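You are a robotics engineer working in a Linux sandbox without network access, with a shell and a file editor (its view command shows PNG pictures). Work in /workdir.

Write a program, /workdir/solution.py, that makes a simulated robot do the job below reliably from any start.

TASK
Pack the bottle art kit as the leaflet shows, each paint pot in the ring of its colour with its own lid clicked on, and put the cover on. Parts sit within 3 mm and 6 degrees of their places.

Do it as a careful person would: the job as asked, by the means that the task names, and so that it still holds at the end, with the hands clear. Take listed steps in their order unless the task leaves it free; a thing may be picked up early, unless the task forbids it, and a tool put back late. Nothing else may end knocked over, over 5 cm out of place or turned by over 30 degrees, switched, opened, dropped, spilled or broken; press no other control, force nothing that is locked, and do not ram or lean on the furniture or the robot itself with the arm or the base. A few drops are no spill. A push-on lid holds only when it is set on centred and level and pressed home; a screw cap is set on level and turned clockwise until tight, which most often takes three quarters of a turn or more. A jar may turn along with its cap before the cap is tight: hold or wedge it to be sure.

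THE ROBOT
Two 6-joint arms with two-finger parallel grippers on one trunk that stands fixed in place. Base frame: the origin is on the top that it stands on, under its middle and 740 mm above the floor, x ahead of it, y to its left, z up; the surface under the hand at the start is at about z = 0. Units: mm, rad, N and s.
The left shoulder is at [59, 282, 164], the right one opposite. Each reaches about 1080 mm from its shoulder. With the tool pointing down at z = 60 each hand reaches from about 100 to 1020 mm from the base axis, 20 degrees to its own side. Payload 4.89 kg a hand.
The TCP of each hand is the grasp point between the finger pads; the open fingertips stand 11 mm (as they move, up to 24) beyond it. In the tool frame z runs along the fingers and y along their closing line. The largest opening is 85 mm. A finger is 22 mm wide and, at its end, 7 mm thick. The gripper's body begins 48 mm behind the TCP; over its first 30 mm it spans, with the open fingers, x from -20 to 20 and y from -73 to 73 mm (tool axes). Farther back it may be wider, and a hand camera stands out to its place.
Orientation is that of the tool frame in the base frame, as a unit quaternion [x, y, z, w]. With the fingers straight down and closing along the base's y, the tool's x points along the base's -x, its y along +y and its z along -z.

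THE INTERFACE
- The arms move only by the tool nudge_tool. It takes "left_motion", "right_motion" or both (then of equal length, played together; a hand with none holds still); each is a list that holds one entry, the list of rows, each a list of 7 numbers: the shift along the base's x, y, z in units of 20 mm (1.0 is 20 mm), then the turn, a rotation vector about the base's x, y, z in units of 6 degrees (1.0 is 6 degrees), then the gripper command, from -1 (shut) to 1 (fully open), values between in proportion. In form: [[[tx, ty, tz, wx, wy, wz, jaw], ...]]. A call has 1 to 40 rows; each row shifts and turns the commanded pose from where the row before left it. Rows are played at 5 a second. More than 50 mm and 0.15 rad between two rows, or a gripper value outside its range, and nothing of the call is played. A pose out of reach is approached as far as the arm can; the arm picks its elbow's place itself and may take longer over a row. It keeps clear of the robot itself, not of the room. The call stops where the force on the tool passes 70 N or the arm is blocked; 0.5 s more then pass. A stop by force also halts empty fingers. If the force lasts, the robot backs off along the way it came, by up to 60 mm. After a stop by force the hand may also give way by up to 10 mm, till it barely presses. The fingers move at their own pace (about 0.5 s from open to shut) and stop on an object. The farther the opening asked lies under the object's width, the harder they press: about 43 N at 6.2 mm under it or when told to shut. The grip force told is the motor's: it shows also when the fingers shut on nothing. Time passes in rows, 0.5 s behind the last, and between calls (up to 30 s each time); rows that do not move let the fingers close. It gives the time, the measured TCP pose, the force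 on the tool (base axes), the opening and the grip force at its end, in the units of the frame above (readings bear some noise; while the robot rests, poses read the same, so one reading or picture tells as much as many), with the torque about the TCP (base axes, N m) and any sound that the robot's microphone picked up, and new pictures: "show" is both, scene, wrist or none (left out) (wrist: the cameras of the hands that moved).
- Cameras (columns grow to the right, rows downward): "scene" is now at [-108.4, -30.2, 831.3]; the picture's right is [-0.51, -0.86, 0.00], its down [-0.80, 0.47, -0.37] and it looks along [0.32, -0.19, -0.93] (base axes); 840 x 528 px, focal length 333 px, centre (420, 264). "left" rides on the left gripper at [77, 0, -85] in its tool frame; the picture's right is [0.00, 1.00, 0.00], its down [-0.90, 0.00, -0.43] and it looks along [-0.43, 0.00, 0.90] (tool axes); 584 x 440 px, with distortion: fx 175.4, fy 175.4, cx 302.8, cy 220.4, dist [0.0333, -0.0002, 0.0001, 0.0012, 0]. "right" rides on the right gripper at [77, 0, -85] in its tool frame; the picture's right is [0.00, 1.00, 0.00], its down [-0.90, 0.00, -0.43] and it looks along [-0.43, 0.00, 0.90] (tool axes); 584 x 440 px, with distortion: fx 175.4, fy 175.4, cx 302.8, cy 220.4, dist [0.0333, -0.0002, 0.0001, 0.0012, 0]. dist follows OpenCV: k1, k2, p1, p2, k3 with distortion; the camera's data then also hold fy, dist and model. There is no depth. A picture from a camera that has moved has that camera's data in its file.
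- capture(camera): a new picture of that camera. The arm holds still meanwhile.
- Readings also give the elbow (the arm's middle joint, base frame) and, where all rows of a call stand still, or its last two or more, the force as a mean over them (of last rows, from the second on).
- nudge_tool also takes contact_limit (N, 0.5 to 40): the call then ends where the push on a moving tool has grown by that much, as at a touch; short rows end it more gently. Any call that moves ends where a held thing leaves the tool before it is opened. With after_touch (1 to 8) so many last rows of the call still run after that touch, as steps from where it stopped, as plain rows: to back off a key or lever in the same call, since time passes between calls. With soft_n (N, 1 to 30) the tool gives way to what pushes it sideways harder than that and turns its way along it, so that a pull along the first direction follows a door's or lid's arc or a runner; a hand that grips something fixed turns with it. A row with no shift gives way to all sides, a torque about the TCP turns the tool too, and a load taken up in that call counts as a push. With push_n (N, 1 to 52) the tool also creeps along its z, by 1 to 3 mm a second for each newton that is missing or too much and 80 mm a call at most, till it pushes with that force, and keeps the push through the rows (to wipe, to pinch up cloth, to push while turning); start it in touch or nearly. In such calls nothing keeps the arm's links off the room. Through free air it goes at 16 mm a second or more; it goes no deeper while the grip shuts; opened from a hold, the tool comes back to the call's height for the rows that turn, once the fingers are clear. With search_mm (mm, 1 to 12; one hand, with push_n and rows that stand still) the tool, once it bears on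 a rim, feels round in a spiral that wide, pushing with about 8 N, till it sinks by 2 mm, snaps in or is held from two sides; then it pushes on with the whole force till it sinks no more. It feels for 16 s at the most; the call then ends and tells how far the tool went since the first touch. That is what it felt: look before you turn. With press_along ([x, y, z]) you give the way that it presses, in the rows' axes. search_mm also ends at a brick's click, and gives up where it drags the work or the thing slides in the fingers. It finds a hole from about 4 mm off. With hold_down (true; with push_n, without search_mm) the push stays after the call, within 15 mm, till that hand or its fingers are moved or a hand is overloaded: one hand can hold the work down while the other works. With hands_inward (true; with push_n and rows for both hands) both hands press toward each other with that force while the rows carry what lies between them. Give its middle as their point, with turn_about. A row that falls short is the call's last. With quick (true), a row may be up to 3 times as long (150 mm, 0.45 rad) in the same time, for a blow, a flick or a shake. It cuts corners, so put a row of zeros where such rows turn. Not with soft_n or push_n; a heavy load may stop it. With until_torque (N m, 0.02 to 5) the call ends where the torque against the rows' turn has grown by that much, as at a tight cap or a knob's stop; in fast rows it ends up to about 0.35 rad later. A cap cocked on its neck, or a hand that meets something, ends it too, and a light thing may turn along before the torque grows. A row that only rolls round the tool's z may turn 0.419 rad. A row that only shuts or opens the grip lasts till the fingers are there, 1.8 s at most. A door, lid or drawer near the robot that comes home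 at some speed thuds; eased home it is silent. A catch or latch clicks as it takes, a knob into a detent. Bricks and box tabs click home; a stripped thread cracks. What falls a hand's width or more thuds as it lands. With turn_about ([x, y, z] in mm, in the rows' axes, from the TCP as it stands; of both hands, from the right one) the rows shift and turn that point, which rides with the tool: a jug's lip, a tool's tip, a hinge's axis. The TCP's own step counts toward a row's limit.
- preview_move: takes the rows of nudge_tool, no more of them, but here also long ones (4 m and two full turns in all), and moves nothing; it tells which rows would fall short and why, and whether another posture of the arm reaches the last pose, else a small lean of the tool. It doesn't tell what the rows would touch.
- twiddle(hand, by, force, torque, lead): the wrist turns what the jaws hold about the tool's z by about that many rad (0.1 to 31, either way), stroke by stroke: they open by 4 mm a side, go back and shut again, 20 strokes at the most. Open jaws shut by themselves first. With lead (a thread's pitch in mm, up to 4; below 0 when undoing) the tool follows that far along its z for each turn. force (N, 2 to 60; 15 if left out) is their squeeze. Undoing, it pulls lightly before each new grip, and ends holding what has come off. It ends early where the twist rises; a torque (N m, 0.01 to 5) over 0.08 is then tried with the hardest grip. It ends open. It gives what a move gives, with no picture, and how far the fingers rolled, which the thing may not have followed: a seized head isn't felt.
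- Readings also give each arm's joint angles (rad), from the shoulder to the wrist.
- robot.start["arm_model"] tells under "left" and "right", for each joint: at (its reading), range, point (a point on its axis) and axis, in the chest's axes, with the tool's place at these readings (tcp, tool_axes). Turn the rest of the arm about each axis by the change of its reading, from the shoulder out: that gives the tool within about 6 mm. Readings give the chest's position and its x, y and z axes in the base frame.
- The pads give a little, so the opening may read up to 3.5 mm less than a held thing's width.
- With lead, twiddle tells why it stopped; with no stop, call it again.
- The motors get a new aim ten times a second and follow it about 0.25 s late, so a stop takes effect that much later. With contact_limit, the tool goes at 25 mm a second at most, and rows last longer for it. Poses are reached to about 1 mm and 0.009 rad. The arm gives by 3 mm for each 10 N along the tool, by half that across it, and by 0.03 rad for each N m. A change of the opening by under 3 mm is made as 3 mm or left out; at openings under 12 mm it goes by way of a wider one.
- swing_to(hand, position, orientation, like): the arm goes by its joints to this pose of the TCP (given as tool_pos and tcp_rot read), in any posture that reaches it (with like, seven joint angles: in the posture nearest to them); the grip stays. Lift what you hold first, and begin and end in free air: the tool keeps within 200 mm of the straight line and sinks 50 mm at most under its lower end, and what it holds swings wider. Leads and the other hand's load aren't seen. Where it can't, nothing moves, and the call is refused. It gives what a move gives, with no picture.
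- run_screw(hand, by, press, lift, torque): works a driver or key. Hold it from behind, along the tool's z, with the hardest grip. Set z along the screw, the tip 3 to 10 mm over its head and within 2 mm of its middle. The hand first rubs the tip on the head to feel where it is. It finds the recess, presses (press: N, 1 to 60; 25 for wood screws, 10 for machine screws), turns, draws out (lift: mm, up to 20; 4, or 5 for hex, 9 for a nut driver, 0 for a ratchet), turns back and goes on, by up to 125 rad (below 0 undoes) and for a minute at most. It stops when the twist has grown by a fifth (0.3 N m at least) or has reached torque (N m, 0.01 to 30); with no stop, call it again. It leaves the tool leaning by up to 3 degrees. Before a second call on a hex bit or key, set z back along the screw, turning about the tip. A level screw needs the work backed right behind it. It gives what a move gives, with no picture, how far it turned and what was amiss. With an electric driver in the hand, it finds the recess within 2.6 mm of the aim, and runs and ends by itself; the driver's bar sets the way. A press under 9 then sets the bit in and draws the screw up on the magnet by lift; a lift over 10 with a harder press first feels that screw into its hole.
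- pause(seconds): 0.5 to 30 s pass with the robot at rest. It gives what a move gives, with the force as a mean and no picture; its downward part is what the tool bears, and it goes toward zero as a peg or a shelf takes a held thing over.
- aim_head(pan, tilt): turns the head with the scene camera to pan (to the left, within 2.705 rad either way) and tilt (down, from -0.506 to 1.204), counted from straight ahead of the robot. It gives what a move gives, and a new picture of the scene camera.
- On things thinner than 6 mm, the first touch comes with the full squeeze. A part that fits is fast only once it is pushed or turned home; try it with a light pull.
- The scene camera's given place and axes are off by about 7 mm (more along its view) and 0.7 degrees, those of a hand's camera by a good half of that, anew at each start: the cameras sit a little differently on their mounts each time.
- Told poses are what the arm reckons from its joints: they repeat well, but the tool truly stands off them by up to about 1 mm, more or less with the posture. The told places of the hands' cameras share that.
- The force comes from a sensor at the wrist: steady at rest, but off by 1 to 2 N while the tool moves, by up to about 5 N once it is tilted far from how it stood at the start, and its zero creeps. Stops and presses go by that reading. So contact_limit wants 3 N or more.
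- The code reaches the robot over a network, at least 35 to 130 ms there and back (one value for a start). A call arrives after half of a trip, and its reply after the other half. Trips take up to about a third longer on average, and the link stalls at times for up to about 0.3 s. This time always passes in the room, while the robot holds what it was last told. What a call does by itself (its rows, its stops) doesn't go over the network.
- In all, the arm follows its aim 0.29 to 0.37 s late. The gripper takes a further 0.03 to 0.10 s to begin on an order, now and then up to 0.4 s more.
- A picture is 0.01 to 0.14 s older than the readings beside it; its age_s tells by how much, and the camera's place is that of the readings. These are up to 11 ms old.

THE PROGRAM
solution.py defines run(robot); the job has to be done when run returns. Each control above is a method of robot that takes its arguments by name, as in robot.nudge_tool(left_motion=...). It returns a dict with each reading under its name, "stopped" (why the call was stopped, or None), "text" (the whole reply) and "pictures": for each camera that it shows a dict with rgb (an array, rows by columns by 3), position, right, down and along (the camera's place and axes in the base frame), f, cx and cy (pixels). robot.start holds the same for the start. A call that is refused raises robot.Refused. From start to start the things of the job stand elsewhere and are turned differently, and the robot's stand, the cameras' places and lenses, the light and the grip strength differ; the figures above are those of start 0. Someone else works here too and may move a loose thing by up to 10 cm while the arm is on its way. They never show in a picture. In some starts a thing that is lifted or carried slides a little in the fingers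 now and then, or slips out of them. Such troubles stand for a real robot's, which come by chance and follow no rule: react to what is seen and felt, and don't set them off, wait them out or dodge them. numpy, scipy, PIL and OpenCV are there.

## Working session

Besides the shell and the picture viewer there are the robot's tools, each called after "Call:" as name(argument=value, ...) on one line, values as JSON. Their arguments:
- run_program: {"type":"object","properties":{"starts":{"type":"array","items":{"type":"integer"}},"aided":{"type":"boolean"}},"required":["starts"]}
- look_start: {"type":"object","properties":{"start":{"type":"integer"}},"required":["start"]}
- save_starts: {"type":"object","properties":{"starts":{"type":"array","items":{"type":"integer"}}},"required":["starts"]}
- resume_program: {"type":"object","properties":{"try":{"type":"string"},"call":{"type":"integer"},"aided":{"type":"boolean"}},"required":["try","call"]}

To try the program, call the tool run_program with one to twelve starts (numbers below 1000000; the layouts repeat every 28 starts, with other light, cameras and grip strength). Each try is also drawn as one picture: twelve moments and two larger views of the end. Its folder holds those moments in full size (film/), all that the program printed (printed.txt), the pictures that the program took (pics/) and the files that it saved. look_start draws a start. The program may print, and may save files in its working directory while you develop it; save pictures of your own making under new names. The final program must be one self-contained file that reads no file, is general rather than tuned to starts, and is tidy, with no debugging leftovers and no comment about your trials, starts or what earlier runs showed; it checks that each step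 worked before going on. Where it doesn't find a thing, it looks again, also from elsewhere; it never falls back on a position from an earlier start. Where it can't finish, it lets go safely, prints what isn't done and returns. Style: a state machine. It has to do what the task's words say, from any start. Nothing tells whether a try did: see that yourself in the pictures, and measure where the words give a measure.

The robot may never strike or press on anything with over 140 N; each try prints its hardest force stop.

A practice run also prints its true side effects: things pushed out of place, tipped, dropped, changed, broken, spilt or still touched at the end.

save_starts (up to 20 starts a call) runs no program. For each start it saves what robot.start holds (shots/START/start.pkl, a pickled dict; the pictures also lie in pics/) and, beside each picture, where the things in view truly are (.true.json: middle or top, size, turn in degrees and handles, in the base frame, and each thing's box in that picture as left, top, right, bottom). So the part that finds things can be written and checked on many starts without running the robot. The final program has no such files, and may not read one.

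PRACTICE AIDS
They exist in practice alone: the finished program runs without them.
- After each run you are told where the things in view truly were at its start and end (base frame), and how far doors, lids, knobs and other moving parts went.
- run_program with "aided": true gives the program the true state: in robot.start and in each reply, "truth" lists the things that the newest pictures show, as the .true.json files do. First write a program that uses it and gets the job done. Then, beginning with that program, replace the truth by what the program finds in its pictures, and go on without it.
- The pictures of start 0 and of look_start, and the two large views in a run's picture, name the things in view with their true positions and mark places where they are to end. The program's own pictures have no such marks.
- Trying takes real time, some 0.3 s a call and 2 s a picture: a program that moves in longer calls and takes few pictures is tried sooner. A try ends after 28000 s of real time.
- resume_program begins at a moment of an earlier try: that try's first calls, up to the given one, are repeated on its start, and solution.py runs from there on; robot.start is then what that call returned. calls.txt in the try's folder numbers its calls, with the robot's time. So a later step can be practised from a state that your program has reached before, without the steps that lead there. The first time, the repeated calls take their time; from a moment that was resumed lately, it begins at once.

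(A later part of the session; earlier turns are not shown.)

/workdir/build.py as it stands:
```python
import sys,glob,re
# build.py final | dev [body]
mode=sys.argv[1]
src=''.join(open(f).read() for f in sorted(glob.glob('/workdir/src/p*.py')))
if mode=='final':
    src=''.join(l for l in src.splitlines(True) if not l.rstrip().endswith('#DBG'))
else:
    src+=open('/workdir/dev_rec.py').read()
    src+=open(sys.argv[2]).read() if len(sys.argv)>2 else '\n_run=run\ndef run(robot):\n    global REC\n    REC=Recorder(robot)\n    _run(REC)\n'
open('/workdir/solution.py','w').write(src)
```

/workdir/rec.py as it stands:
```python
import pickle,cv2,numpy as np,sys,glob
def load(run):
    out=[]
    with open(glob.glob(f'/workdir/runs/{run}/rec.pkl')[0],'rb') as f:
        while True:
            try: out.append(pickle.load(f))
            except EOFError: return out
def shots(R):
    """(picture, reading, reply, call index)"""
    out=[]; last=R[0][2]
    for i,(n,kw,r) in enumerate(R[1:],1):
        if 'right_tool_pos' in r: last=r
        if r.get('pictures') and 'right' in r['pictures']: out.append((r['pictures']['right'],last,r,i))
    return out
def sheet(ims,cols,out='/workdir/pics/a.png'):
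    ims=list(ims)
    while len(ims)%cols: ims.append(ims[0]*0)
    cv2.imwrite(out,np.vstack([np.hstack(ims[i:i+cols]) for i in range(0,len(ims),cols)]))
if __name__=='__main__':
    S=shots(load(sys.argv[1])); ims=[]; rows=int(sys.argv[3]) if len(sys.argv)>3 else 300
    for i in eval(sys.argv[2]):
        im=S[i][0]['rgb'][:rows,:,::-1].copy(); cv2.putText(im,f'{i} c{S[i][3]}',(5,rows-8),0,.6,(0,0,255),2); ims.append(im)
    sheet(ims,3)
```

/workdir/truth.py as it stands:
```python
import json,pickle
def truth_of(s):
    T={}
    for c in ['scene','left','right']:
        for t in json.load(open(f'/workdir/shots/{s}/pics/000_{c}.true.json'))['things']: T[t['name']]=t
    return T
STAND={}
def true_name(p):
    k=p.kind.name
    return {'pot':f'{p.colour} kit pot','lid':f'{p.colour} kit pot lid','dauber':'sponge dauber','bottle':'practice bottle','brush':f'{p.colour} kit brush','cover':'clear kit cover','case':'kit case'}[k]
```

```bash
cd /workdir && cat src/p7_job.py
```

```text
# ---------------------------------------------------------------------------
# The job, as a state machine: each state does one step, checks it and returns the next state
# ---------------------------------------------------------------------------
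# Places (x, y) above which the camera looks the table over, and those for a wider search.
SURVEY = [(390, -480), (390, -270), (390, -60), (390, 130), (390, 300), (250, 280), (110, 240), (20, 230), (25, 130),
          (110, 60), (250, 100), (250, -150), (110, -130), (250, -400)]
OUTSKIRTS = [(250, -560), (400, -600), (470, -400), (470, 280), (380, 420), (200, 400), (-20, 270), (-20, 140), (30, -170), (140, -270)]
SURVEY_HEIGHT, SEARCH_HEIGHT = 170.0, 125.0
TOUCH = 4.0                 # N: what counts as a touch
MOST_TRIES, MOST_SETBACKS = 14, 25


class Job:
    def __init__(self, robot):
        self.robot, self.world = robot, World()
        self.arm = Arm(robot, self.world.refused)
        self.mount = told_mount(robot.start['pictures']['right'], self.arm.pose())
        self.balance = np.ones(3, np.float32)
        self.views = []             # of the survey
        self.part = None            # the part in work
        self.transfer = None
        self.hold = None            # of the part in the hand
        self.last_seen = {}         # where lost things were
        self.tries = Counter()
        self.audited = False

    # -- helpers
    def count(self, key, most, problem):
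        self.tries[key] += 1
        if self.tries[key] > most:
            raise Stuck(problem)

    def look(self):
        view = View(self.robot.capture(camera='right')['pictures']['right'], self.arm.pose(), self.arm.width, self.mount)
        add_layers(view, self.balance)
        DUMP(self)  #DBG
        return view

    def route(self, goal):
        if self.hold is None:
            return plan_route(self.world.space(), self.arm.pose(), goal, max(self.arm.opening, self.arm.width))
        kind = self.part.kind
        return plan_route(self.world.space(self.part), self.arm.pose(), goal, kind.width, carry(self.hold.pose, kind.skin))

    def go(self, goals):
        """Goes to the first of the goals to which a way is free, and returns its number, or None."""
        for number, goal in enumerate(goals):
            legs = self.route(goal)
            if legs:
                self.arm.follow(legs, 40 if self.hold is None else 28)
                return number
        return None

    def look_from(self, places, height, yaw=0.0):
        """Views from above those of the places that can be reached, with the hand turned to about that yaw."""
        views = []
        self.arm.opening = FULL_OPENING
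        for x, y in places:
            tools = np.array([shift(x, y, height) @ turn((yaw + more * DEG) * Z) @ DOWN @ shift(-CAMERA_AT[0], 0, 0)
                              for more in (0, 30, -30, 60, -60, 90, -90, 135, -135, 180)])
            if self.go(tools[self.world.space().arm_room(tools, FULL_OPENING) > 0][:3]) is not None:
                views.append(self.look())
        return views

    def lose(self, thing):
        LOG('LOST', str(thing))  #DBG
        self.last_seen[thing] = thing.middle()
        thing.missed_at.append(thing.middle())
        if thing is not self.world.case:
            thing.pose, thing.packed = None, False

    def holding(self):
        return self.hold is not None and abs(self.arm.width - self.part.kind.width) < 3.5

    def look_at_load(self, seated=False):
        """Measures the held part and, in the same picture, the place that it is to go to."""
        if not self.holding():
            raise Trouble(f'the {self.part} slipped out of the fingers')
        view = self.look()
        seen = self.hold.measure(view, seated)
        self.part.pose = view.tool @ self.hold.pose
        if self.transfer.spot is None and self.tries[self.part, 'anew'] < 3 and (not seen or self.hold.has_slid() and self.part.kind.round):
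            self.tries[self.part, 'anew'] += 1
            self.tries['aside'] += 1
            raise Trouble(f'the {self.part} has shifted between the fingers')
        if self.transfer.spot is None and not track_case(self.world, view, self.part.kind is COVER):
            self.lose(self.world.case)
            raise Trouble('the case is not where it was')
        LOG('  load', REC.n, self.part.middle(), TRUE(self.part), 'off', np.array(self.world.offset(self.part)))  #DBG

    # -- states: finding things
    def park(self):
        self.look_from(SURVEY[:1], SURVEY_HEIGHT)
        self.arm.park_left()
        return self.survey

    def survey(self):
        self.count('survey', 3, 'the board and the case are not found')
        again = self.tries['survey'] > 1
        self.views = self.look_from(SURVEY + OUTSKIRTS * again, SURVEY_HEIGHT, 0.5 * again)
        self.balance = colour_balance(self.views)
        for view in self.views:
            add_layers(view, self.balance)
        world = self.world
        board = find_board(self.views)
        if board is None:
            return self.survey
        world.set_board(board, find_leaflet(board, self.views))
        found = candidates(world, world.case, self.views)
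        if not found:
            return self.survey
        world.case.pose = found[0][1]
        return self.check_camera

    def check_camera(self):
        """Looks at the case's rings with the wrist rolled four ways, and so learns how the camera sits."""
        world, close = self.world, []
        middle = carry(world.case.pose, (-40, 25, 0))
        joints = joints_for((shift(max(middle[0], 150), max(middle[1], -180), SEARCH_HEIGHT) @ DOWN)[None])
        for roll in (-120, -40, 40, 120):
            joints[0, 5] = roll * DEG
            if self.go(link_frames(joints)[-1]) is not None:
                close.append(self.look())
        found = calibrate(world, self.mount, close, self.views)
        if found is None:
            return self.survey
        self.mount, world.case.pose = found
        for view in self.views:
            view.set_mount(self.mount)
        board = fit_board(world.board, self.views)
        world.set_board(board, find_leaflet(board, self.views))
        LOG('board', board[:2, 3], yaw_of(board) / DEG, find_leaflet(board, self.views))  #DBG
        identify(world, world.parts, self.views)
        world.note_racks()
        world.surveyed = all(part.pose is not None for part in world.parts)
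        self.views = []
        return self.choose

    def search(self):
        """Looks for what is missing: around where it was, then all over the table, then from other sides."""
        world = self.world
        missing = [part for part in world.parts if part.pose is None]
        self.count('search', 4, 'not found: ' + ', '.join(map(str, missing or self.last_seen)))
        world.surveyed, yaw = False, yaw_of(self.arm.pose() @ DOWN.T)
        if self.tries['search'] == 1 and self.last_seen:
            views = []
            for place in self.last_seen.values():
                if not best_views(world, world.case, views, place)[2:]:
                    views += self.look_from(circle(65, 0, 4, place)[:, :2], SEARCH_HEIGHT + 10, yaw)
        else:
            views = self.look_from(SURVEY + OUTSKIRTS, SURVEY_HEIGHT, (0.5, 0, -0.5, 1)[self.tries['search'] - 1])
        world.surveyed = True
        if world.case in self.last_seen and not self.refind_case(views):
            return self.search
        identify(world, missing, views)
        world.note_racks() if not self.tries['transfer'] else None
        self.last_seen = {thing: place for thing, place in self.last_seen.items() if thing.pose is None}
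        if any(part.pose is None for part in missing):
            return self.search
        self.tries['search'] = 0
        return self.choose

    def refind_case(self, views):
        world = self.world
        guesses = [(world.case.pose, best_views(world, world.case, views, world.case.pose[:3, 3]))]
        for pose, shown in guesses + [found[1:] for found in candidates(world, world.case, views)[:3]]:
            before = world.case.pose
            world.set_case(pose)
            if any(track_case(world, view) for view in shown):
                return True
            world.set_case(before)
        return False

    # -- states: deciding
    def choose(self):
        """Takes up the leaflet's next step."""
        world = self.world
        if self.last_seen or any(part.pose is None for part in world.parts):
            return self.search
        part = self.part = next((part for part in world.parts if not part.packed), None)
        if part is None:
            return self.finish
        sideways, upward, angle = world.offset(part)
        LOG('CHOOSE', str(part), REC.n, round(REC.clock), np.array([sideways, upward, angle]))  #DBG
        if sideways < 2.6 + 2 * (part.home and part.kind is LID) and upward < part.kind.entry - 3 + 2 * part.home and angle < 5:
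            if part.home or upward < 2.2 and part.kind is not LID:
                part.packed = True
                return self.choose
            if self.tries[part, 'press'] < 2:
                return self.press
        self.count(part, MOST_TRIES, f'the {part} does not go into its place')
        if not self.tries['transfer'] and self.tries['slide'] < 2 and plan_slide(world) is not None:
            return self.slide_case
        if part.kind is COVER and not self.audited and sideways > 200:
            return self.audit
        self.transfer = plan_transfer(world, part, self.arm.pose()) or plan_clearing(world, part, self.arm.pose())
        if self.transfer is None:
            self.count((part, 'room'), 2, f'the hand has no room to take the {part} to its place')
            self.lose(part)
            return self.search
        self.part = self.transfer.part
        LOG('  plan', str(self.part), 'cost', self.transfer.pick.cost, 'lean', hand_lean(self.transfer.pick.tool[None]), 'open', self.transfer.pick.opening, 'spot', None if self.transfer.spot is None else self.transfer.spot[:3, 2:].T.ravel())  #DBG
        return self.approach

    def audit(self):
        """Before the cover goes on: is everything still in its place?"""
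        world = self.world
        views = self.look_from(carry(world.case.pose, [(-50, 0, 0), (50, 0, 0)])[:, :2], SEARCH_HEIGHT, yaw_of(self.arm.pose() @ DOWN.T))
        if not [view for view in views if track_case(world, view)]:
            self.lose(world.case)
            return self.search
        for part in world.parts:
            if part.packed and part.kind is not POT:
                borne_out, fit = check_seated(world, part, part.pose, views)
                LOG('  audit', str(part), fit.support, fit.length, fit.change * (1, 1, 1, 57, 57, 57))  #DBG
                part.pose, part.packed = fit.pose, False
                if not borne_out:
                    self.lose(part)
        self.audited = True
        return self.choose

    def slide_case(self):
        """With the shut fingers in its middle well, slides the case away from the robot's stand."""
        self.tries['slide'] += 1
        world, arm = self.world, self.arm
        step = plan_slide(world)
        arm.opening = 0.0
        tips = plan_drags(world, step, arm.pose())[:6]
        number = self.go(raised(tool, LOOK_HEIGHT) for tool in tips)
        if number is None:
            return self.choose
        in_case = inverse(world.case.pose) @ tips[number]
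        if not track_case(world, self.look()):
            self.lose(world.case)
            return self.search
        tool = world.case.pose @ in_case
        if not arm.feel([(raised(tool, 14), 5), (tool, 2)], TOUCH):
            arm.feel([(shift(step + 2.5 * unit(step)) @ tool, 2.5)], 15)
            world.set_case(shift((arm.pose() - tool)[:3, 3] * (1, 1, 0) - 2.5 * unit(step)) @ world.case.pose)
            arm.feel([(shift(-1.5 * unit(step)) @ arm.pose(), 1)], 15)
        arm.withdraw(LOOK_HEIGHT)
        if not track_case(world, self.look()):
            self.lose(world.case)
        return self.choose

    # -- states: a transfer
    def approach(self):
        """Goes above the part and makes sure that it and its neighbours are still where they were."""
        world, part, pick = self.world, self.part, self.transfer.pick
        self.arm.opening = max(pick.opening, part.kind.width + 18)
        if self.go([raised(pick.tool, LOOK_HEIGHT, pick.along)]) is None:
            self.look_from([(330, -100)], SURVEY_HEIGHT)
            return self.choose
        view = self.look()
        for other in world.parts:
            if other is not part and not other.packed and gap(other.pose, part.pose) < 130 and best_views(world, other, [view], other.middle()):
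                borne_out, fit = refit(world, other, view)
                if not borne_out and fit.share > 0.9 and fit.support < 0.35:
                    self.lose(other)
        borne_out, fit = refit(world, part, view)
        LOG('  look', REC.n, borne_out, fit.support, fit.length, (fit.pose - part.pose)[:3, 3], carry(fit.pose, part.kind.middle), TRUE(part))  #DBG
        if not borne_out:
            self.lose(part)
        if self.last_seen:
            return self.search
        part.pose = fit.pose
        tool = part.pose @ pick.grasp
        free = np.isfinite(rate_columns(world.space(part), tool[None], pick.along, (0, 4.5, 18, 35), pick.opening)[0])
        return self.grasp if free and gap(tool, pick.tool) < 5 else self.choose

    def grasp(self):
        arm, part, pick = self.arm, self.part, self.transfer.pick
        tool = part.pose @ pick.grasp
        if arm.opening != pick.opening:
            arm.set_opening(pick.opening)
        if arm.feel([(raised(tool, 40, pick.along), 5), (raised(tool, 6, pick.along), 5), (tool, 2)], TOUCH + 1) and gap(arm.pose(), tool) > 2:
            arm.withdraw(40, pick.along)
            self.lose(part)
            raise Trouble(f'the fingers met something above the {part}')
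        arm.heard_click = part.home = self.audited = False
        arm.set_opening(max(part.kind.width - 14, 0))
        self.tries['transfer'] += 1
        self.tries[part, 'press'] = self.tries['aside'] = self.tries['carry'] = self.tries['insert'] = 0
        guess = shift((inverse(arm.pose()) @ tool)[:3, 3] * (1, 0, 1)) @ inverse(pick.grasp)
        self.hold = Hold(self.world, part, self.look(), guess)
        LOG('  grip', REC.n, arm.width, (inverse(arm.pose()) @ tool)[:3, 3], arm.force)  #DBG
        if not self.holding():
            raise Trouble(f'the fingers did not close on the {part}')
        upward = np.isfinite(rate_columns(self.world.space(part), tool[None], Z, (0, 18, 35, LOOK_HEIGHT), part.kind.width)[0])
        arm.withdraw(LOOK_HEIGHT, Z if upward else pick.along)
        return self.carry

    def carry(self):
        """Brings the part above its goal; goes on when a look shows that it is there."""
        if not self.holding():
            raise Trouble(f'the {self.part} slipped out of the fingers')
        self.tries['carry'] += 1
        transfer = self.transfer
        up, near = transfer.surface()[:3, 2], self.arm.pose() if self.tries['carry'] > 1 else None
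        tools = [raised(tool, ABOVE_PLACE, up) for _, tool, _ in transfer.places(self.hold.pose, near)[:6]]
        if self.tries['carry'] > 5 or self.go(tools) is None:
            raise Trouble(f'no way is free for the {self.part}')
        self.look_at_load()
        ways = transfer.places(self.hold.pose, self.arm.pose())
        if ways and angle_of(ways[0][1] @ inverse(self.arm.pose())) < 4 * DEG and gap(raised(ways[0][1], ABOVE_PLACE, up), self.arm.pose()) < 6:
            return self.insert if transfer.spot is None else self.set_down
        return self.carry

    def aim(self):
        """The tool's pose with the part at its goal, the height above that at which to let go, and the way up."""
        ways = self.transfer.places(self.hold.pose, self.arm.pose())
        if not ways or angle_of(ways[0][1] @ inverse(self.arm.pose())) > 12 * DEG:
            return None
        return ways[0][1], ways[0][2], self.transfer.surface()[:3, 2]

    def insert(self):
        """Lets the part down into its seat; where it meets the rim, lifts it and tries a little beside."""
        arm, part, entry = self.arm, self.part, self.transfer.entry
        tool, drop, up = self.aim()
        arm.feel([(raised(tool, ABOVE_PLACE - 6, up), 5)] * (self.tries['insert'] == 0) + [(raised(tool, entry + 4, up), 5)], TOUCH + 1)
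        self.look_at_load()
        aim = self.aim()
        if aim:
            tool, drop, up = aim
            beside = [(0, 0), (0, 0), (0.8, 0), (-0.8, 0), (0, 0.8), (0, -0.8), (1.6, 0), (-1.6, 0)][self.tries['insert']]
            tool = tool @ shift(*beside, 0)
            end = drop if drop else -1.2
            arm.feel([(raised(tool, entry + 3.5, up), 0.8), (raised(tool, max(entry - 3, end + 1), up), 1.2), (raised(tool, end, up), 1.6)], TOUCH)
            self.look_at_load(seated=True)
            LOG('  INSERT', str(part), self.tries['insert'], 'drop', drop, 'force', arm.force, np.array(self.world.offset(part)))  #DBG
            sideways, upward, _ = self.world.offset(part)
            if upward < (entry + drop) / 2 and sideways < 4:
                return self.release
        self.tries['insert'] += 1
        if self.tries['insert'] >= 8:
            raise Trouble(f'the {part} keeps meeting the rim of its seat')
        if self.aim():
            return self.insert
        arm.withdraw(25)
        return self.carry

    def set_down(self):
        tool, _, up = self.aim()
        self.arm.feel([(raised(tool, 10, up), 5), (raised(tool, -7, up), 1.3)], TOUCH)
        if (self.arm.pose() - tool)[2, 3] > 9 or not self.holding():
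            raise Trouble(f'the {self.part} did not come down on the board')
        return self.release

    def release(self):
        arm, part, transfer = self.arm, self.part, self.transfer
        pose, up = arm.pose() @ self.hold.pose, transfer.surface()[:3, 2]
        arm.set_opening(part.kind.width + 5)
        self.hold = None
        if arm.width < part.kind.width + 2:
            arm.set_opening(part.kind.width + 7)
        goal = transfer.goal()
        part.pose = goal if part.kind.round else min((goal @ spin for spin in part.kind.spins), key=lambda p: angle_of(p @ inverse(pose)))
        if part.kind is LID and transfer.spot is None:
            arm.withdraw(14 + hand_lean(arm.pose()[None])[0] / 5, up)
            return self.press
        arm.withdraw(LOOK_HEIGHT, up)
        return self.check

    def press(self):
        """Presses a lid on till it clicks, or another part down that stands proud, with the shut fingers."""
        arm, part, world = self.arm, self.part, self.world
        self.tries[part, 'press'] += 1
        up = world.case.pose[:3, 2]
        tools = plan_presses(world, part, arm.pose())[:8]
        arm.set_opening(0.0)
        number = 0
        if not tools or gap(arm.pose(), tools[0]) > 20 or angle_of(tools[0] @ inverse(arm.pose())) > 16 * DEG:
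            arm.withdraw(25, up)
            number = self.go(raised(tool, 30, up) for tool in tools)
            if number is None:
                raise Trouble(f'the hand has no room to press the {part}')
        tool = tools[number]
        arm.feel([(raised(tool, 4, up), 3), (raised(tool, -2, up), 1.2)], TOUCH)
        for force in (18, 32, 50) if part.kind is LID else (8,):
            if not (arm.heard_click and part.kind is LID):
                arm.stay(6, push_n=force, press_along=(-up).tolist())
                LOG('  push', force, arm.force, (arm.pose() - tool)[:3, 3])  #DBG
        proud = carry(inverse(world.case.pose) @ arm.pose(), hand_balls(0)[:, :3])[:, 2].min() - carry(part.place, part.kind.skin)[:, 2].max()
        part.home = arm.heard_click if part.kind is LID else proud < 1.2
        LOG('  proud', proud, part.home)  #DBG
        arm.heard_click = False
        arm.play(blend(arm.pose(), raised(arm.pose(), 12, up), 0, 2), contact_limit=40)
        arm.opening = part.kind.width + 18
        arm.withdraw(LOOK_HEIGHT - 20, up)
        return self.check

    def check(self):
        """Looks whether the part is where it was put."""
        world, part = self.world, self.part
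        view = self.look()
        if world.offset(part)[0] > 8:
            borne_out, fit = refit(world, part, view)
        else:
            in_case = inverse(world.case.pose) @ part.pose
            if not track_case(world, view, part.kind is COVER) and part.kind is not COVER:
                self.lose(world.case)
            borne_out, fit = check_seated(world, part, world.case.pose @ in_case, [view])
        part.pose = fit.pose
        LOG('  check', REC.n, borne_out, fit.support, fit.length, fit.change * (1, 1, 1, 57, 57, 57), np.array(world.offset(part)), TRUE(part), TRUE(world.case))  #DBG
        if not borne_out:
            self.lose(part)
        elif part.kind is POT and world.offset(part)[0] < 2:
            world.part(LID, part.colour).place[:2, 3] = carry(inverse(world.case.pose) @ part.pose, (0, 0, 28))[:2]
        return self.choose

    # -- states: trouble and the end
    def recover(self):
        """Frees the hand: a part that is still held is carried on or set aside, one that fell is looked for."""
        arm = self.arm
        if self.hold is not None and not self.holding():
            self.part.pose = arm.pose() @ self.hold.pose
            self.lose(self.part)
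            self.hold = None
            arm.set_opening(max(arm.width, self.part.kind.width) + 5)
        load = None if self.hold is None else carry(self.hold.pose, self.part.kind.skin)
        if self.world.space(self.part).hand_room(arm.pose()[None], arm.width, load)[0] < 20:
            arm.withdraw(40)
        if self.hold is None:
            return self.choose if self.world.case.pose is not None and self.tries['survey'] else self.survey
        self.tries['aside'] += 1
        self.tries['carry'] = self.tries['insert'] = 0
        if self.tries['aside'] == 1 and not self.last_seen:
            return self.carry
        self.part.pose = arm.pose() @ self.hold.pose
        for spot in handy_spots(self.world, self.part) if self.tries['aside'] < 6 else ():
            aside = Transfer(self.world, self.part, spot, most_drop=6.0)
            if aside.places(self.hold.pose):
                self.transfer = aside
                return self.carry
        return self.carry if self.tries['aside'] < 5 and not self.last_seen else self.let_go

    def let_go(self):
        """Lowers a part for which there is no better way till it touches something, and opens."""
        arm = self.arm
        arm.feel([(raised(arm.pose(), -arm.pose()[2, 3]), 3)], TOUCH)
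        self.part.pose = arm.pose() @ self.hold.pose
        self.lose(self.part)
        self.hold = None
        arm.set_opening(arm.width + 8)
        arm.withdraw(LOOK_HEIGHT)
        return self.choose

    def finish(self):
        """Lets go of what may be held and takes the hand clear."""
        if self.holding():
            self.let_go()
        self.hold = None
        self.arm.opening = max(self.arm.opening, 40)
        tool = self.arm.pose()
        self.go(shift(x, y, max(tool[2, 3], 220)) @ shift(-tool[:3, 3]) @ tool for x, y in (tool[:2, 3], (330, -150), (330, 50)))


def run(robot):
    job = Job(robot)
    state = job.park
    while state is not None:
        try:
            try:
                state = state()
            except (Trouble, robot.Refused) as trouble:
                print(f'Setback: {trouble}.')
                LOG('SETBACK', REC.n, str(trouble))  #DBG
                job.count('setback', MOST_SETBACKS, 'too many setbacks')
                state = job.recover if state != job.finish else None
        except Stuck as stuck:
            print(f'Cannot go on: {stuck}.')
            LOG('STUCK', REC.n, str(stuck))  #DBG
            state = job.finish if state != job.finish else None
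    left = [str(part) for part in job.world.parts if not part.packed]
    print('Not done: ' + ', '.join(left) + '.' if left else 'The kit is packed and covered.')
```

```bash
cd /workdir && python3 - <<'E'
s=open('src/p1_geom.py').read()
doc='''"""Packs the bottle art kit: the pots and their lids, the dauber, the bottle, the brushes and the cover.

The right arm does the work, guided by its hand camera. The things are found by their colours and measured
by fitting their outlines to the edges in the pictures. The state machine is the class Job at the end.
"""
'''
if not s.startswith('"""'):
    open('src/p1_geom.py','w').write(doc+s)
E
python3 build.py final && grep -n "LOG\|REC\|DUMP\|TRUE(" solution.py; python3 -m pyflakes solution.py 2>&1 | head; cat dev_rec.py b_drop.py t29.py
```

```text
python3.13: No module named pyflakes
# ---- development only
import pickle as _pk, time as _tm
def LOG(*a):
    with open('log.txt','a') as f: print(*[np.round(x,2).tolist() if isinstance(x,(np.ndarray,np.floating,float)) else x for x in a],file=f)
class Recorder:
    def __init__(s,robot):
        s._r=robot; s.start=robot.start; s.Refused=robot.Refused; s.n=0; s.clock=0; s.truth={}
        _pk.dump(('start',{},robot.start),open('rec.pkl','wb'))
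    def __getattr__(s,name):
        f=getattr(s._r,name)
        def call(**kw):
            r=f(**kw); s.n+=1; s.clock=r.get('clock',s.clock)
            for t in r.get('truth') or []: s.truth[t['name']]=(t,s.n)
            q=dict(r)
            if q.get('pictures'): q['pictures']={k:dict(v) for k,v in q['pictures'].items()}
            with open('rec.pkl','ab') as o: _pk.dump((name,kw,q),o)
            return r
        return call
def TRUE(p):
    k=p.kind.name
    n={'pot':f'{p.colour} kit pot','lid':f'{p.colour} kit pot lid','dauber':'sponge dauber','bottle':'practice bottle','brush':f'{p.colour} kit brush','cover':'clear kit cover','case':'kit case'}[k]
    if n not in REC.truth: return ''
    t,i=REC.truth[n]
    return f"T{[int(c) for c in t['centre']]} y{t['yaw']:.0f} t{t['tilt']}"+(f'@{i}' if i<REC.n else '')
def DUMP(j):
    w=j.world
    d=dict(n=REC.n,mount=j.mount,bal=j.balance,board=w.board,fixtures=[(f.pose,f.half) for f in w.fixtures],refused=list(w.refused),case=w.case.pose,parts=[(p.pose,p.packed) for p in w.parts],racks=[(r.pose,r.half) for r in w.racks],
           part=None if j.part is None else w.parts.index(j.part),held=None if j.hold is None else j.hold.pose,state=__import__('sys')._getframe(2).f_code.co_name,
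           grasp=j.transfer.pick.grasp if j.transfer is not None and j.transfer.pick is not None else None)
    with open('dump.pkl','ab') as o: _pk.dump(d,o)

_run=run
_carry=Job.carry
def _dropping(self):
    rng=_RNG; part=self.part
    i=self.world.parts.index(part)
    if self.transfer.spot is None and not self.tries[part,'dropped'] and i>=_FIRST and self.holding():
        self.tries[part,'dropped']=1
        if rng.random()<_P:
            ways=self.transfer.places(self.hold.pose)
            if ways:
                for _ in range(8):
                    xy=carry(self.world.case.pose,(rng.uniform(-120,120),rng.uniform(-75,75),0))
                    tool=raised(ways[0][1],ABOVE_PLACE+8)
                    mid=carry(tool@self.hold.pose,part.kind.middle)
                    tool=shift((xy-mid)*(1,1,0))@tool
                    if self.go([tool]) is not None:
                        self.arm.set_opening(part.kind.width+12)
                        LOG('DROPPED',REC.n,str(part),carry(inverse(self.world.case.pose),xy))
                        raise Trouble(f'test drop of the {part}')
    return _carry(self)
Job.carry=_dropping
MOST_SETBACKS=60
def run(robot):
    global REC,_RNG,_FIRST,_P
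    _RNG=np.random.default_rng(int(robot.start['pictures']['right']['rgb'].sum()))
    _FIRST=int(_RNG.choice(FIRSTS)); _P=0.7
    REC=Recorder(robot)
    _run(REC)
FIRSTS=[0,3,6,9,12]
from devlib import *
import sys,glob,os,re
def drops(prefix):
    for run in sorted(os.path.basename(r) for r in glob.glob(f'runs/{prefix}*')):
        L=open(f'runs/{run}/log.txt').read().splitlines(); r=None
        for i,l in enumerate(L):
            if l.startswith('DROPPED'):
                r=r or Run(run); n=int(l.split()[1]); name=' '.join(l.split()[2:4])
                ns=[m for m in r.D if m>n][:4]
                w=world_of(r.D[ns[0]]); p=next(q for q in w.parts if str(q)==name)
                t=next((r.truth(m,p) for m in ns if r.truth(m,p)),None)
                yield run,r,n,ns,w,p,t,next((x for x in L[i:] if x.startswith(('found','STUCK'))),'')
if __name__=='__main__':
    ims=[]
    for run,r,n,ns,w,p,t,f in drops(sys.argv[1]):
        loc=None if t is None else carry(inverse(w.case.pose),np.array(t['centre'],float)).round()
        print(run,n,p,loc,t and t['tilt'],'|',f[:95])
        c=np.array(t['centre'],float) if t else w.case.pose[:3,3]
        V=[r.view(m,False) for m in ns]; v=(best_views(w,p,V,c) or V)[0]
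        ims.append(overlay(v,[],c,50,3))
    sheet(ims,5)
```

Call:
run_program(starts=[100,101])

```text
start 100: the program ran to its end; ended at 675 s after 392 calls; force stops 0; side effects: none; picture: runs/026_start100/film.png
truly, at the start (base frame, mm): kit case middle [262.0, -78.0, 26.0], turned -90.0 degrees; blue kit pot middle [305.0, 120.0, 24.0], turned -80.0 degrees; yellow kit pot middle [187.0, 280.0, 24.0], turned -55.0 degrees; green kit pot middle [311.0, 245.0, 24.0], turned 19.0 degrees; red kit pot middle [107.0, 92.0, 15.0], turned -153.0 degrees; white kit pot middle [127.0, 196.0, 15.0], turned 159.0 degrees; black kit pot middle [241.0, 172.0, 24.0], turned -58.0 degrees; practice bottle middle [457.0, -26.0, 19.0], turned -11.0 degrees; sponge dauber middle [415.0, -184.0, 29.0], turned -35.0 degrees; orange kit brush middle [222.0, -348.0, 24.0], turned -90.0 degrees; purple kit brush middle [272.0, -348.0, 24.0], turned -90.0 degrees; clear kit cover middle [417.0, -358.0, 45.0], turned -90.0 degrees; blue kit pot lid middle [372.0, 265.0, 14.0], turned -8.0 degrees; yellow kit pot lid middle [471.0, 83.0, 14.0], turned 150.0 degrees; green kit pot lid middle [388.0, -1.0, 14.0], turned -99.0 degrees; red kit pot lid middle [416.0, 172.0, 14.0], turned 132.0 degrees
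truly, at the end (base frame, mm): kit case middle [263.0, -77.0, 26.0], turned -90.0 degrees; green kit pot middle [314.0, -77.0, 33.0], turned 19.0 degrees; practice bottle middle [283.0, -167.0, 33.0], turned -90.0 degrees; sponge dauber middle [291.0, -119.0, 38.0], turned 134.0 degrees; orange kit brush middle [228.0, -82.0, 40.0], turned -90.0 degrees; purple kit brush middle [202.0, -82.0, 40.0], turned -90.0 degrees; clear kit cover middle [263.0, -77.0, 54.0], turned -90.0 degrees; blue kit pot lid middle [314.0, 19.0, 46.0], turned 37.0 degrees; yellow kit pot lid middle [314.0, -29.0, 46.0], turned 151.0 degrees; green kit pot lid middle [314.0, -77.0, 46.0], turned 141.0 degrees; red kit pot lid middle [268.0, 18.0, 46.0], turned 86.0 degrees; white kit pot lid middle [268.0, -30.0, 46.0], turned 62.0 degrees; black kit pot lid middle [268.0, -76.0, 46.0], turned -84.0 degrees; kit project board middle [337.0, -78.0, 14.0], turned -90.0 degrees; art kit leaflet middle [625.0, -123.0, 133.0], turned -90.0 degrees
Setback: the fingers did not close on the yellow pot.
Setback: the white pot has shifted between the fingers.
Setback: the sponge dauber slipped out of the fingers.
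Setback: the sponge dauber has shifted between the fingers.
The kit is packed and covered.

start 101: the program ran to its end; ended at 533 s after 332 calls; force stops 0; side effects: none; picture: runs/026_start101/film.png
truly, at the start (base frame, mm): kit case middle [211.0, -107.0, 26.0], turned -90.0 degrees; blue kit pot middle [241.0, 102.0, 24.0], turned 178.0 degrees; yellow kit pot middle [-4.0, 119.0, 15.0], turned 166.0 degrees; green kit pot middle [279.0, 301.0, 24.0], turned -167.0 degrees; red kit pot middle [67.0, 166.0, 15.0], turned -24.0 degrees; white kit pot middle [112.0, 112.0, 15.0], turned -108.0 degrees; black kit pot middle [310.0, 87.0, 24.0], turned 26.0 degrees; practice bottle middle [407.0, -40.0, 19.0], turned -56.0 degrees; sponge dauber middle [324.0, -126.0, 29.0], turned -114.0 degrees; orange kit brush middle [222.0, -348.0, 24.0], turned -90.0 degrees; purple kit brush middle [272.0, -348.0, 24.0], turned -90.0 degrees; clear kit cover middle [417.0, -358.0, 45.0], turned -90.0 degrees; blue kit pot lid middle [439.0, 105.0, 14.0], turned 174.0 degrees; yellow kit pot lid middle [376.0, 78.0, 14.0], turned 13.0 degrees; green kit pot lid middle [421.0, 182.0, 14.0], turned 134.0 degrees; red kit pot lid middle [499.0, 175.0, 14.0], turned -173.0 degrees
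truly, at the end (base frame, mm): kit case middle [211.0, -107.0, 26.0], turned -90.0 degrees; blue kit pot middle [263.0, -11.0, 33.0], turned -135.0 degrees; green kit pot middle [263.0, -105.0, 33.0], turned -165.0 degrees; black kit pot middle [217.0, -105.0, 33.0], turned -124.0 degrees; practice bottle middle [232.0, -196.0, 33.0], turned -90.0 degrees; sponge dauber middle [239.0, -148.0, 38.0], turned 36.0 degrees; orange kit brush middle [177.0, -111.0, 40.0], turned -90.0 degrees; purple kit brush middle [151.0, -111.0, 40.0], turned -90.0 degrees; clear kit cover middle [212.0, -106.0, 54.0], turned -89.0 degrees; blue kit pot lid middle [263.0, -11.0, 46.0], turned -126.0 degrees; yellow kit pot lid middle [263.0, -57.0, 46.0], turned 58.0 degrees; green kit pot lid middle [263.0, -105.0, 46.0], turned 14.0 degrees; red kit pot lid middle [216.0, -11.0, 46.0], turned -143.0 degrees; white kit pot lid middle [216.0, -58.0, 46.0], turned 147.0 degrees; black kit pot lid middle [217.0, -105.0, 46.0], turned 63.0 degrees; kit project board middle [337.0, -78.0, 14.0], turned -90.0 degrees
The kit is packed and covered.
```

```bash
cd /workdir && cat ed.py devlib.py && cp -r src /workdir/src_v1 && ls runs | tail -12
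```

```text
def sub(f,a,b,n=1):
    p='/workdir/src/'+[x for x in __import__('os').listdir('/workdir/src') if x.startswith(f)][0]
    s=open(p).read()
    assert s.count(a)>=1 and (n==0 or s.count(a)==n),(f,s.count(a),a[:70])
    open(p,'w').write(s.replace(a,b))
def between(f,a,b,new):
    p='/workdir/src/'+[x for x in __import__('os').listdir('/workdir/src') if x.startswith(f)][0]
    s=open(p).read(); assert s.count(a)==1,(f,s.count(a),a[:70])
    i=s.index(a); j=s.index(b,i+len(a)) if b else len(s)
    open(p,'w').write(s[:i]+new+s[j:])
import glob,os
for f in sorted(glob.glob('/workdir/src/p*.py')): exec(compile(open(f).read(),f,'exec'))
from rec import load,shots,sheet
from truth import true_name
np.set_printoptions(precision=2,suppress=True,linewidth=200)
RUNS=sorted(os.path.basename(r) for r in glob.glob('/workdir/runs/01[12]_*'))
def tool_of(rd): return shift(rd['right_tool_pos'])@turn(Rotation.from_quat(rd['right_tcp_rot']).as_rotvec())
_r=load('011_start0')[0][2]; TOLD=told_mount(_r['pictures']['right'],tool_of(_r))
def views_of(S,mount=TOLD): return [View(p,tool_of(rd),rd['right_gripper_width'],mount) for p,rd,_,_ in S]
def true_pose(p,t):
    R=turn(t['yaw']*DEG*Z)
    if p.kind is BRUSH: R=R@turn(90*DEG*Y)
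    elif p.kind is BOTTLE: R=turn((t['yaw']+90)*DEG*Z)
    elif t['tilt']: R=turn((1 if p.kind is LID else -1)*t['tilt']*DEG*Y)@(R if not p.kind.round else np.eye(4))
    mid=p.kind.middle if p.kind is not CASE else np.array([0,0,17-FOAM_TOP])
    return shift(t['centre'])@R@shift(-mid)
def true_world(S):
    T={}
    for s in S[::-1]:
        for t in s[2].get('truth',[]): T[t['name']]=t
    w=World()
    for p in [w.case]+w.parts:
        if true_name(p) in T: p.pose=true_pose(p,T[true_name(p)])
    return w
def overlay(view,items,centre,half=45,k=4):
    c=np.round(view.project(np.array(centre,float))).astype(int); x0,y0=c-half
    im=cv2.warpAffine(view.image[:,:,::-1].copy(),np.array([[k,0,-x0*k],[0,k,-y0*k]],float),(2*half*k,2*half*k),flags=cv2.INTER_CUBIC).clip(0,255).astype(np.uint8)
    for shape,pose,*h in items:
        s=Sighting(view,shape,pose,1.5,*h)
        for p,m,c in zip(view.project(s.points),s.misses,s.contrast):
            cv2.circle(im,tuple(np.round((p-(x0,y0))*k).astype(int)),1,(0,255,0) if abs(m)<.7 and c>3.5 else (255,0,255),-1)
    return im
VERB=False
def LOG(*a):
    if VERB: print(*[np.round(x,2) if isinstance(x,(np.ndarray,np.floating,float)) else x for x in a])
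import pickle
def setup(run,n=12,layers=True):
    S=shots(load(run)); tw=true_world(S[:12]); m,c,board,bal=pickle.load(open(f'/workdir/cal/{run}.pkl','rb'))
    V=views_of(S[:n],m)
    for v in V*layers: add_layers(v,bal)
    w=World(); w.board=tw.board=board; w.case.pose=c
    return S,tw,V,w,m,bal

class REC: n=0; clock=0
def TRUE(p): return ''

def dumps(run):
    out=[]
    with open(f'/workdir/runs/{run}/dump.pkl','rb') as f:
        while True:
            try: out.append(pickle.load(f))
            except EOFError: return out
def world_of(d):
    w=World(); w.board=d['board']; w.case.pose=d['case']; w.surveyed=True
    for p,(pose,packed) in zip(w.parts,d['parts']): p.pose,p.packed=pose,packed
    w.racks=[Solid(a,b) for a,b in d['racks']]
    if 'fixtures' in d: w.fixtures=[Solid(a,b) for a,b in d['fixtures']]; w.refused=d['refused']
    elif w.board is not None: w.set_board(w.board@shift(-3,0,0),0)
    return w
class Run:
    def __init__(s,run):
        s.name=run; s.R=load(run); s.S={x[3]:x for x in shots(s.R)}; s.D={d['n']:d for d in dumps(run)}
    def view(s,n,layers=True):
        d=s.D[n]; v=views_of([s.S[n]],d['mount'])[0]
        if layers: add_layers(v,d['bal'])
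        return v
    def truth(s,n,part):
        return next((t for t in s.S[n][2].get('truth',[]) if t['name']==true_name(part)),None)
    def tool(s,n): return tool_of(s.S[n][1])
024_start39
024_start42
024_start50
024_start51
025_start33
025_start41
025_start43
025_start44
025_start49
025_start53
026_start100
026_start101
```

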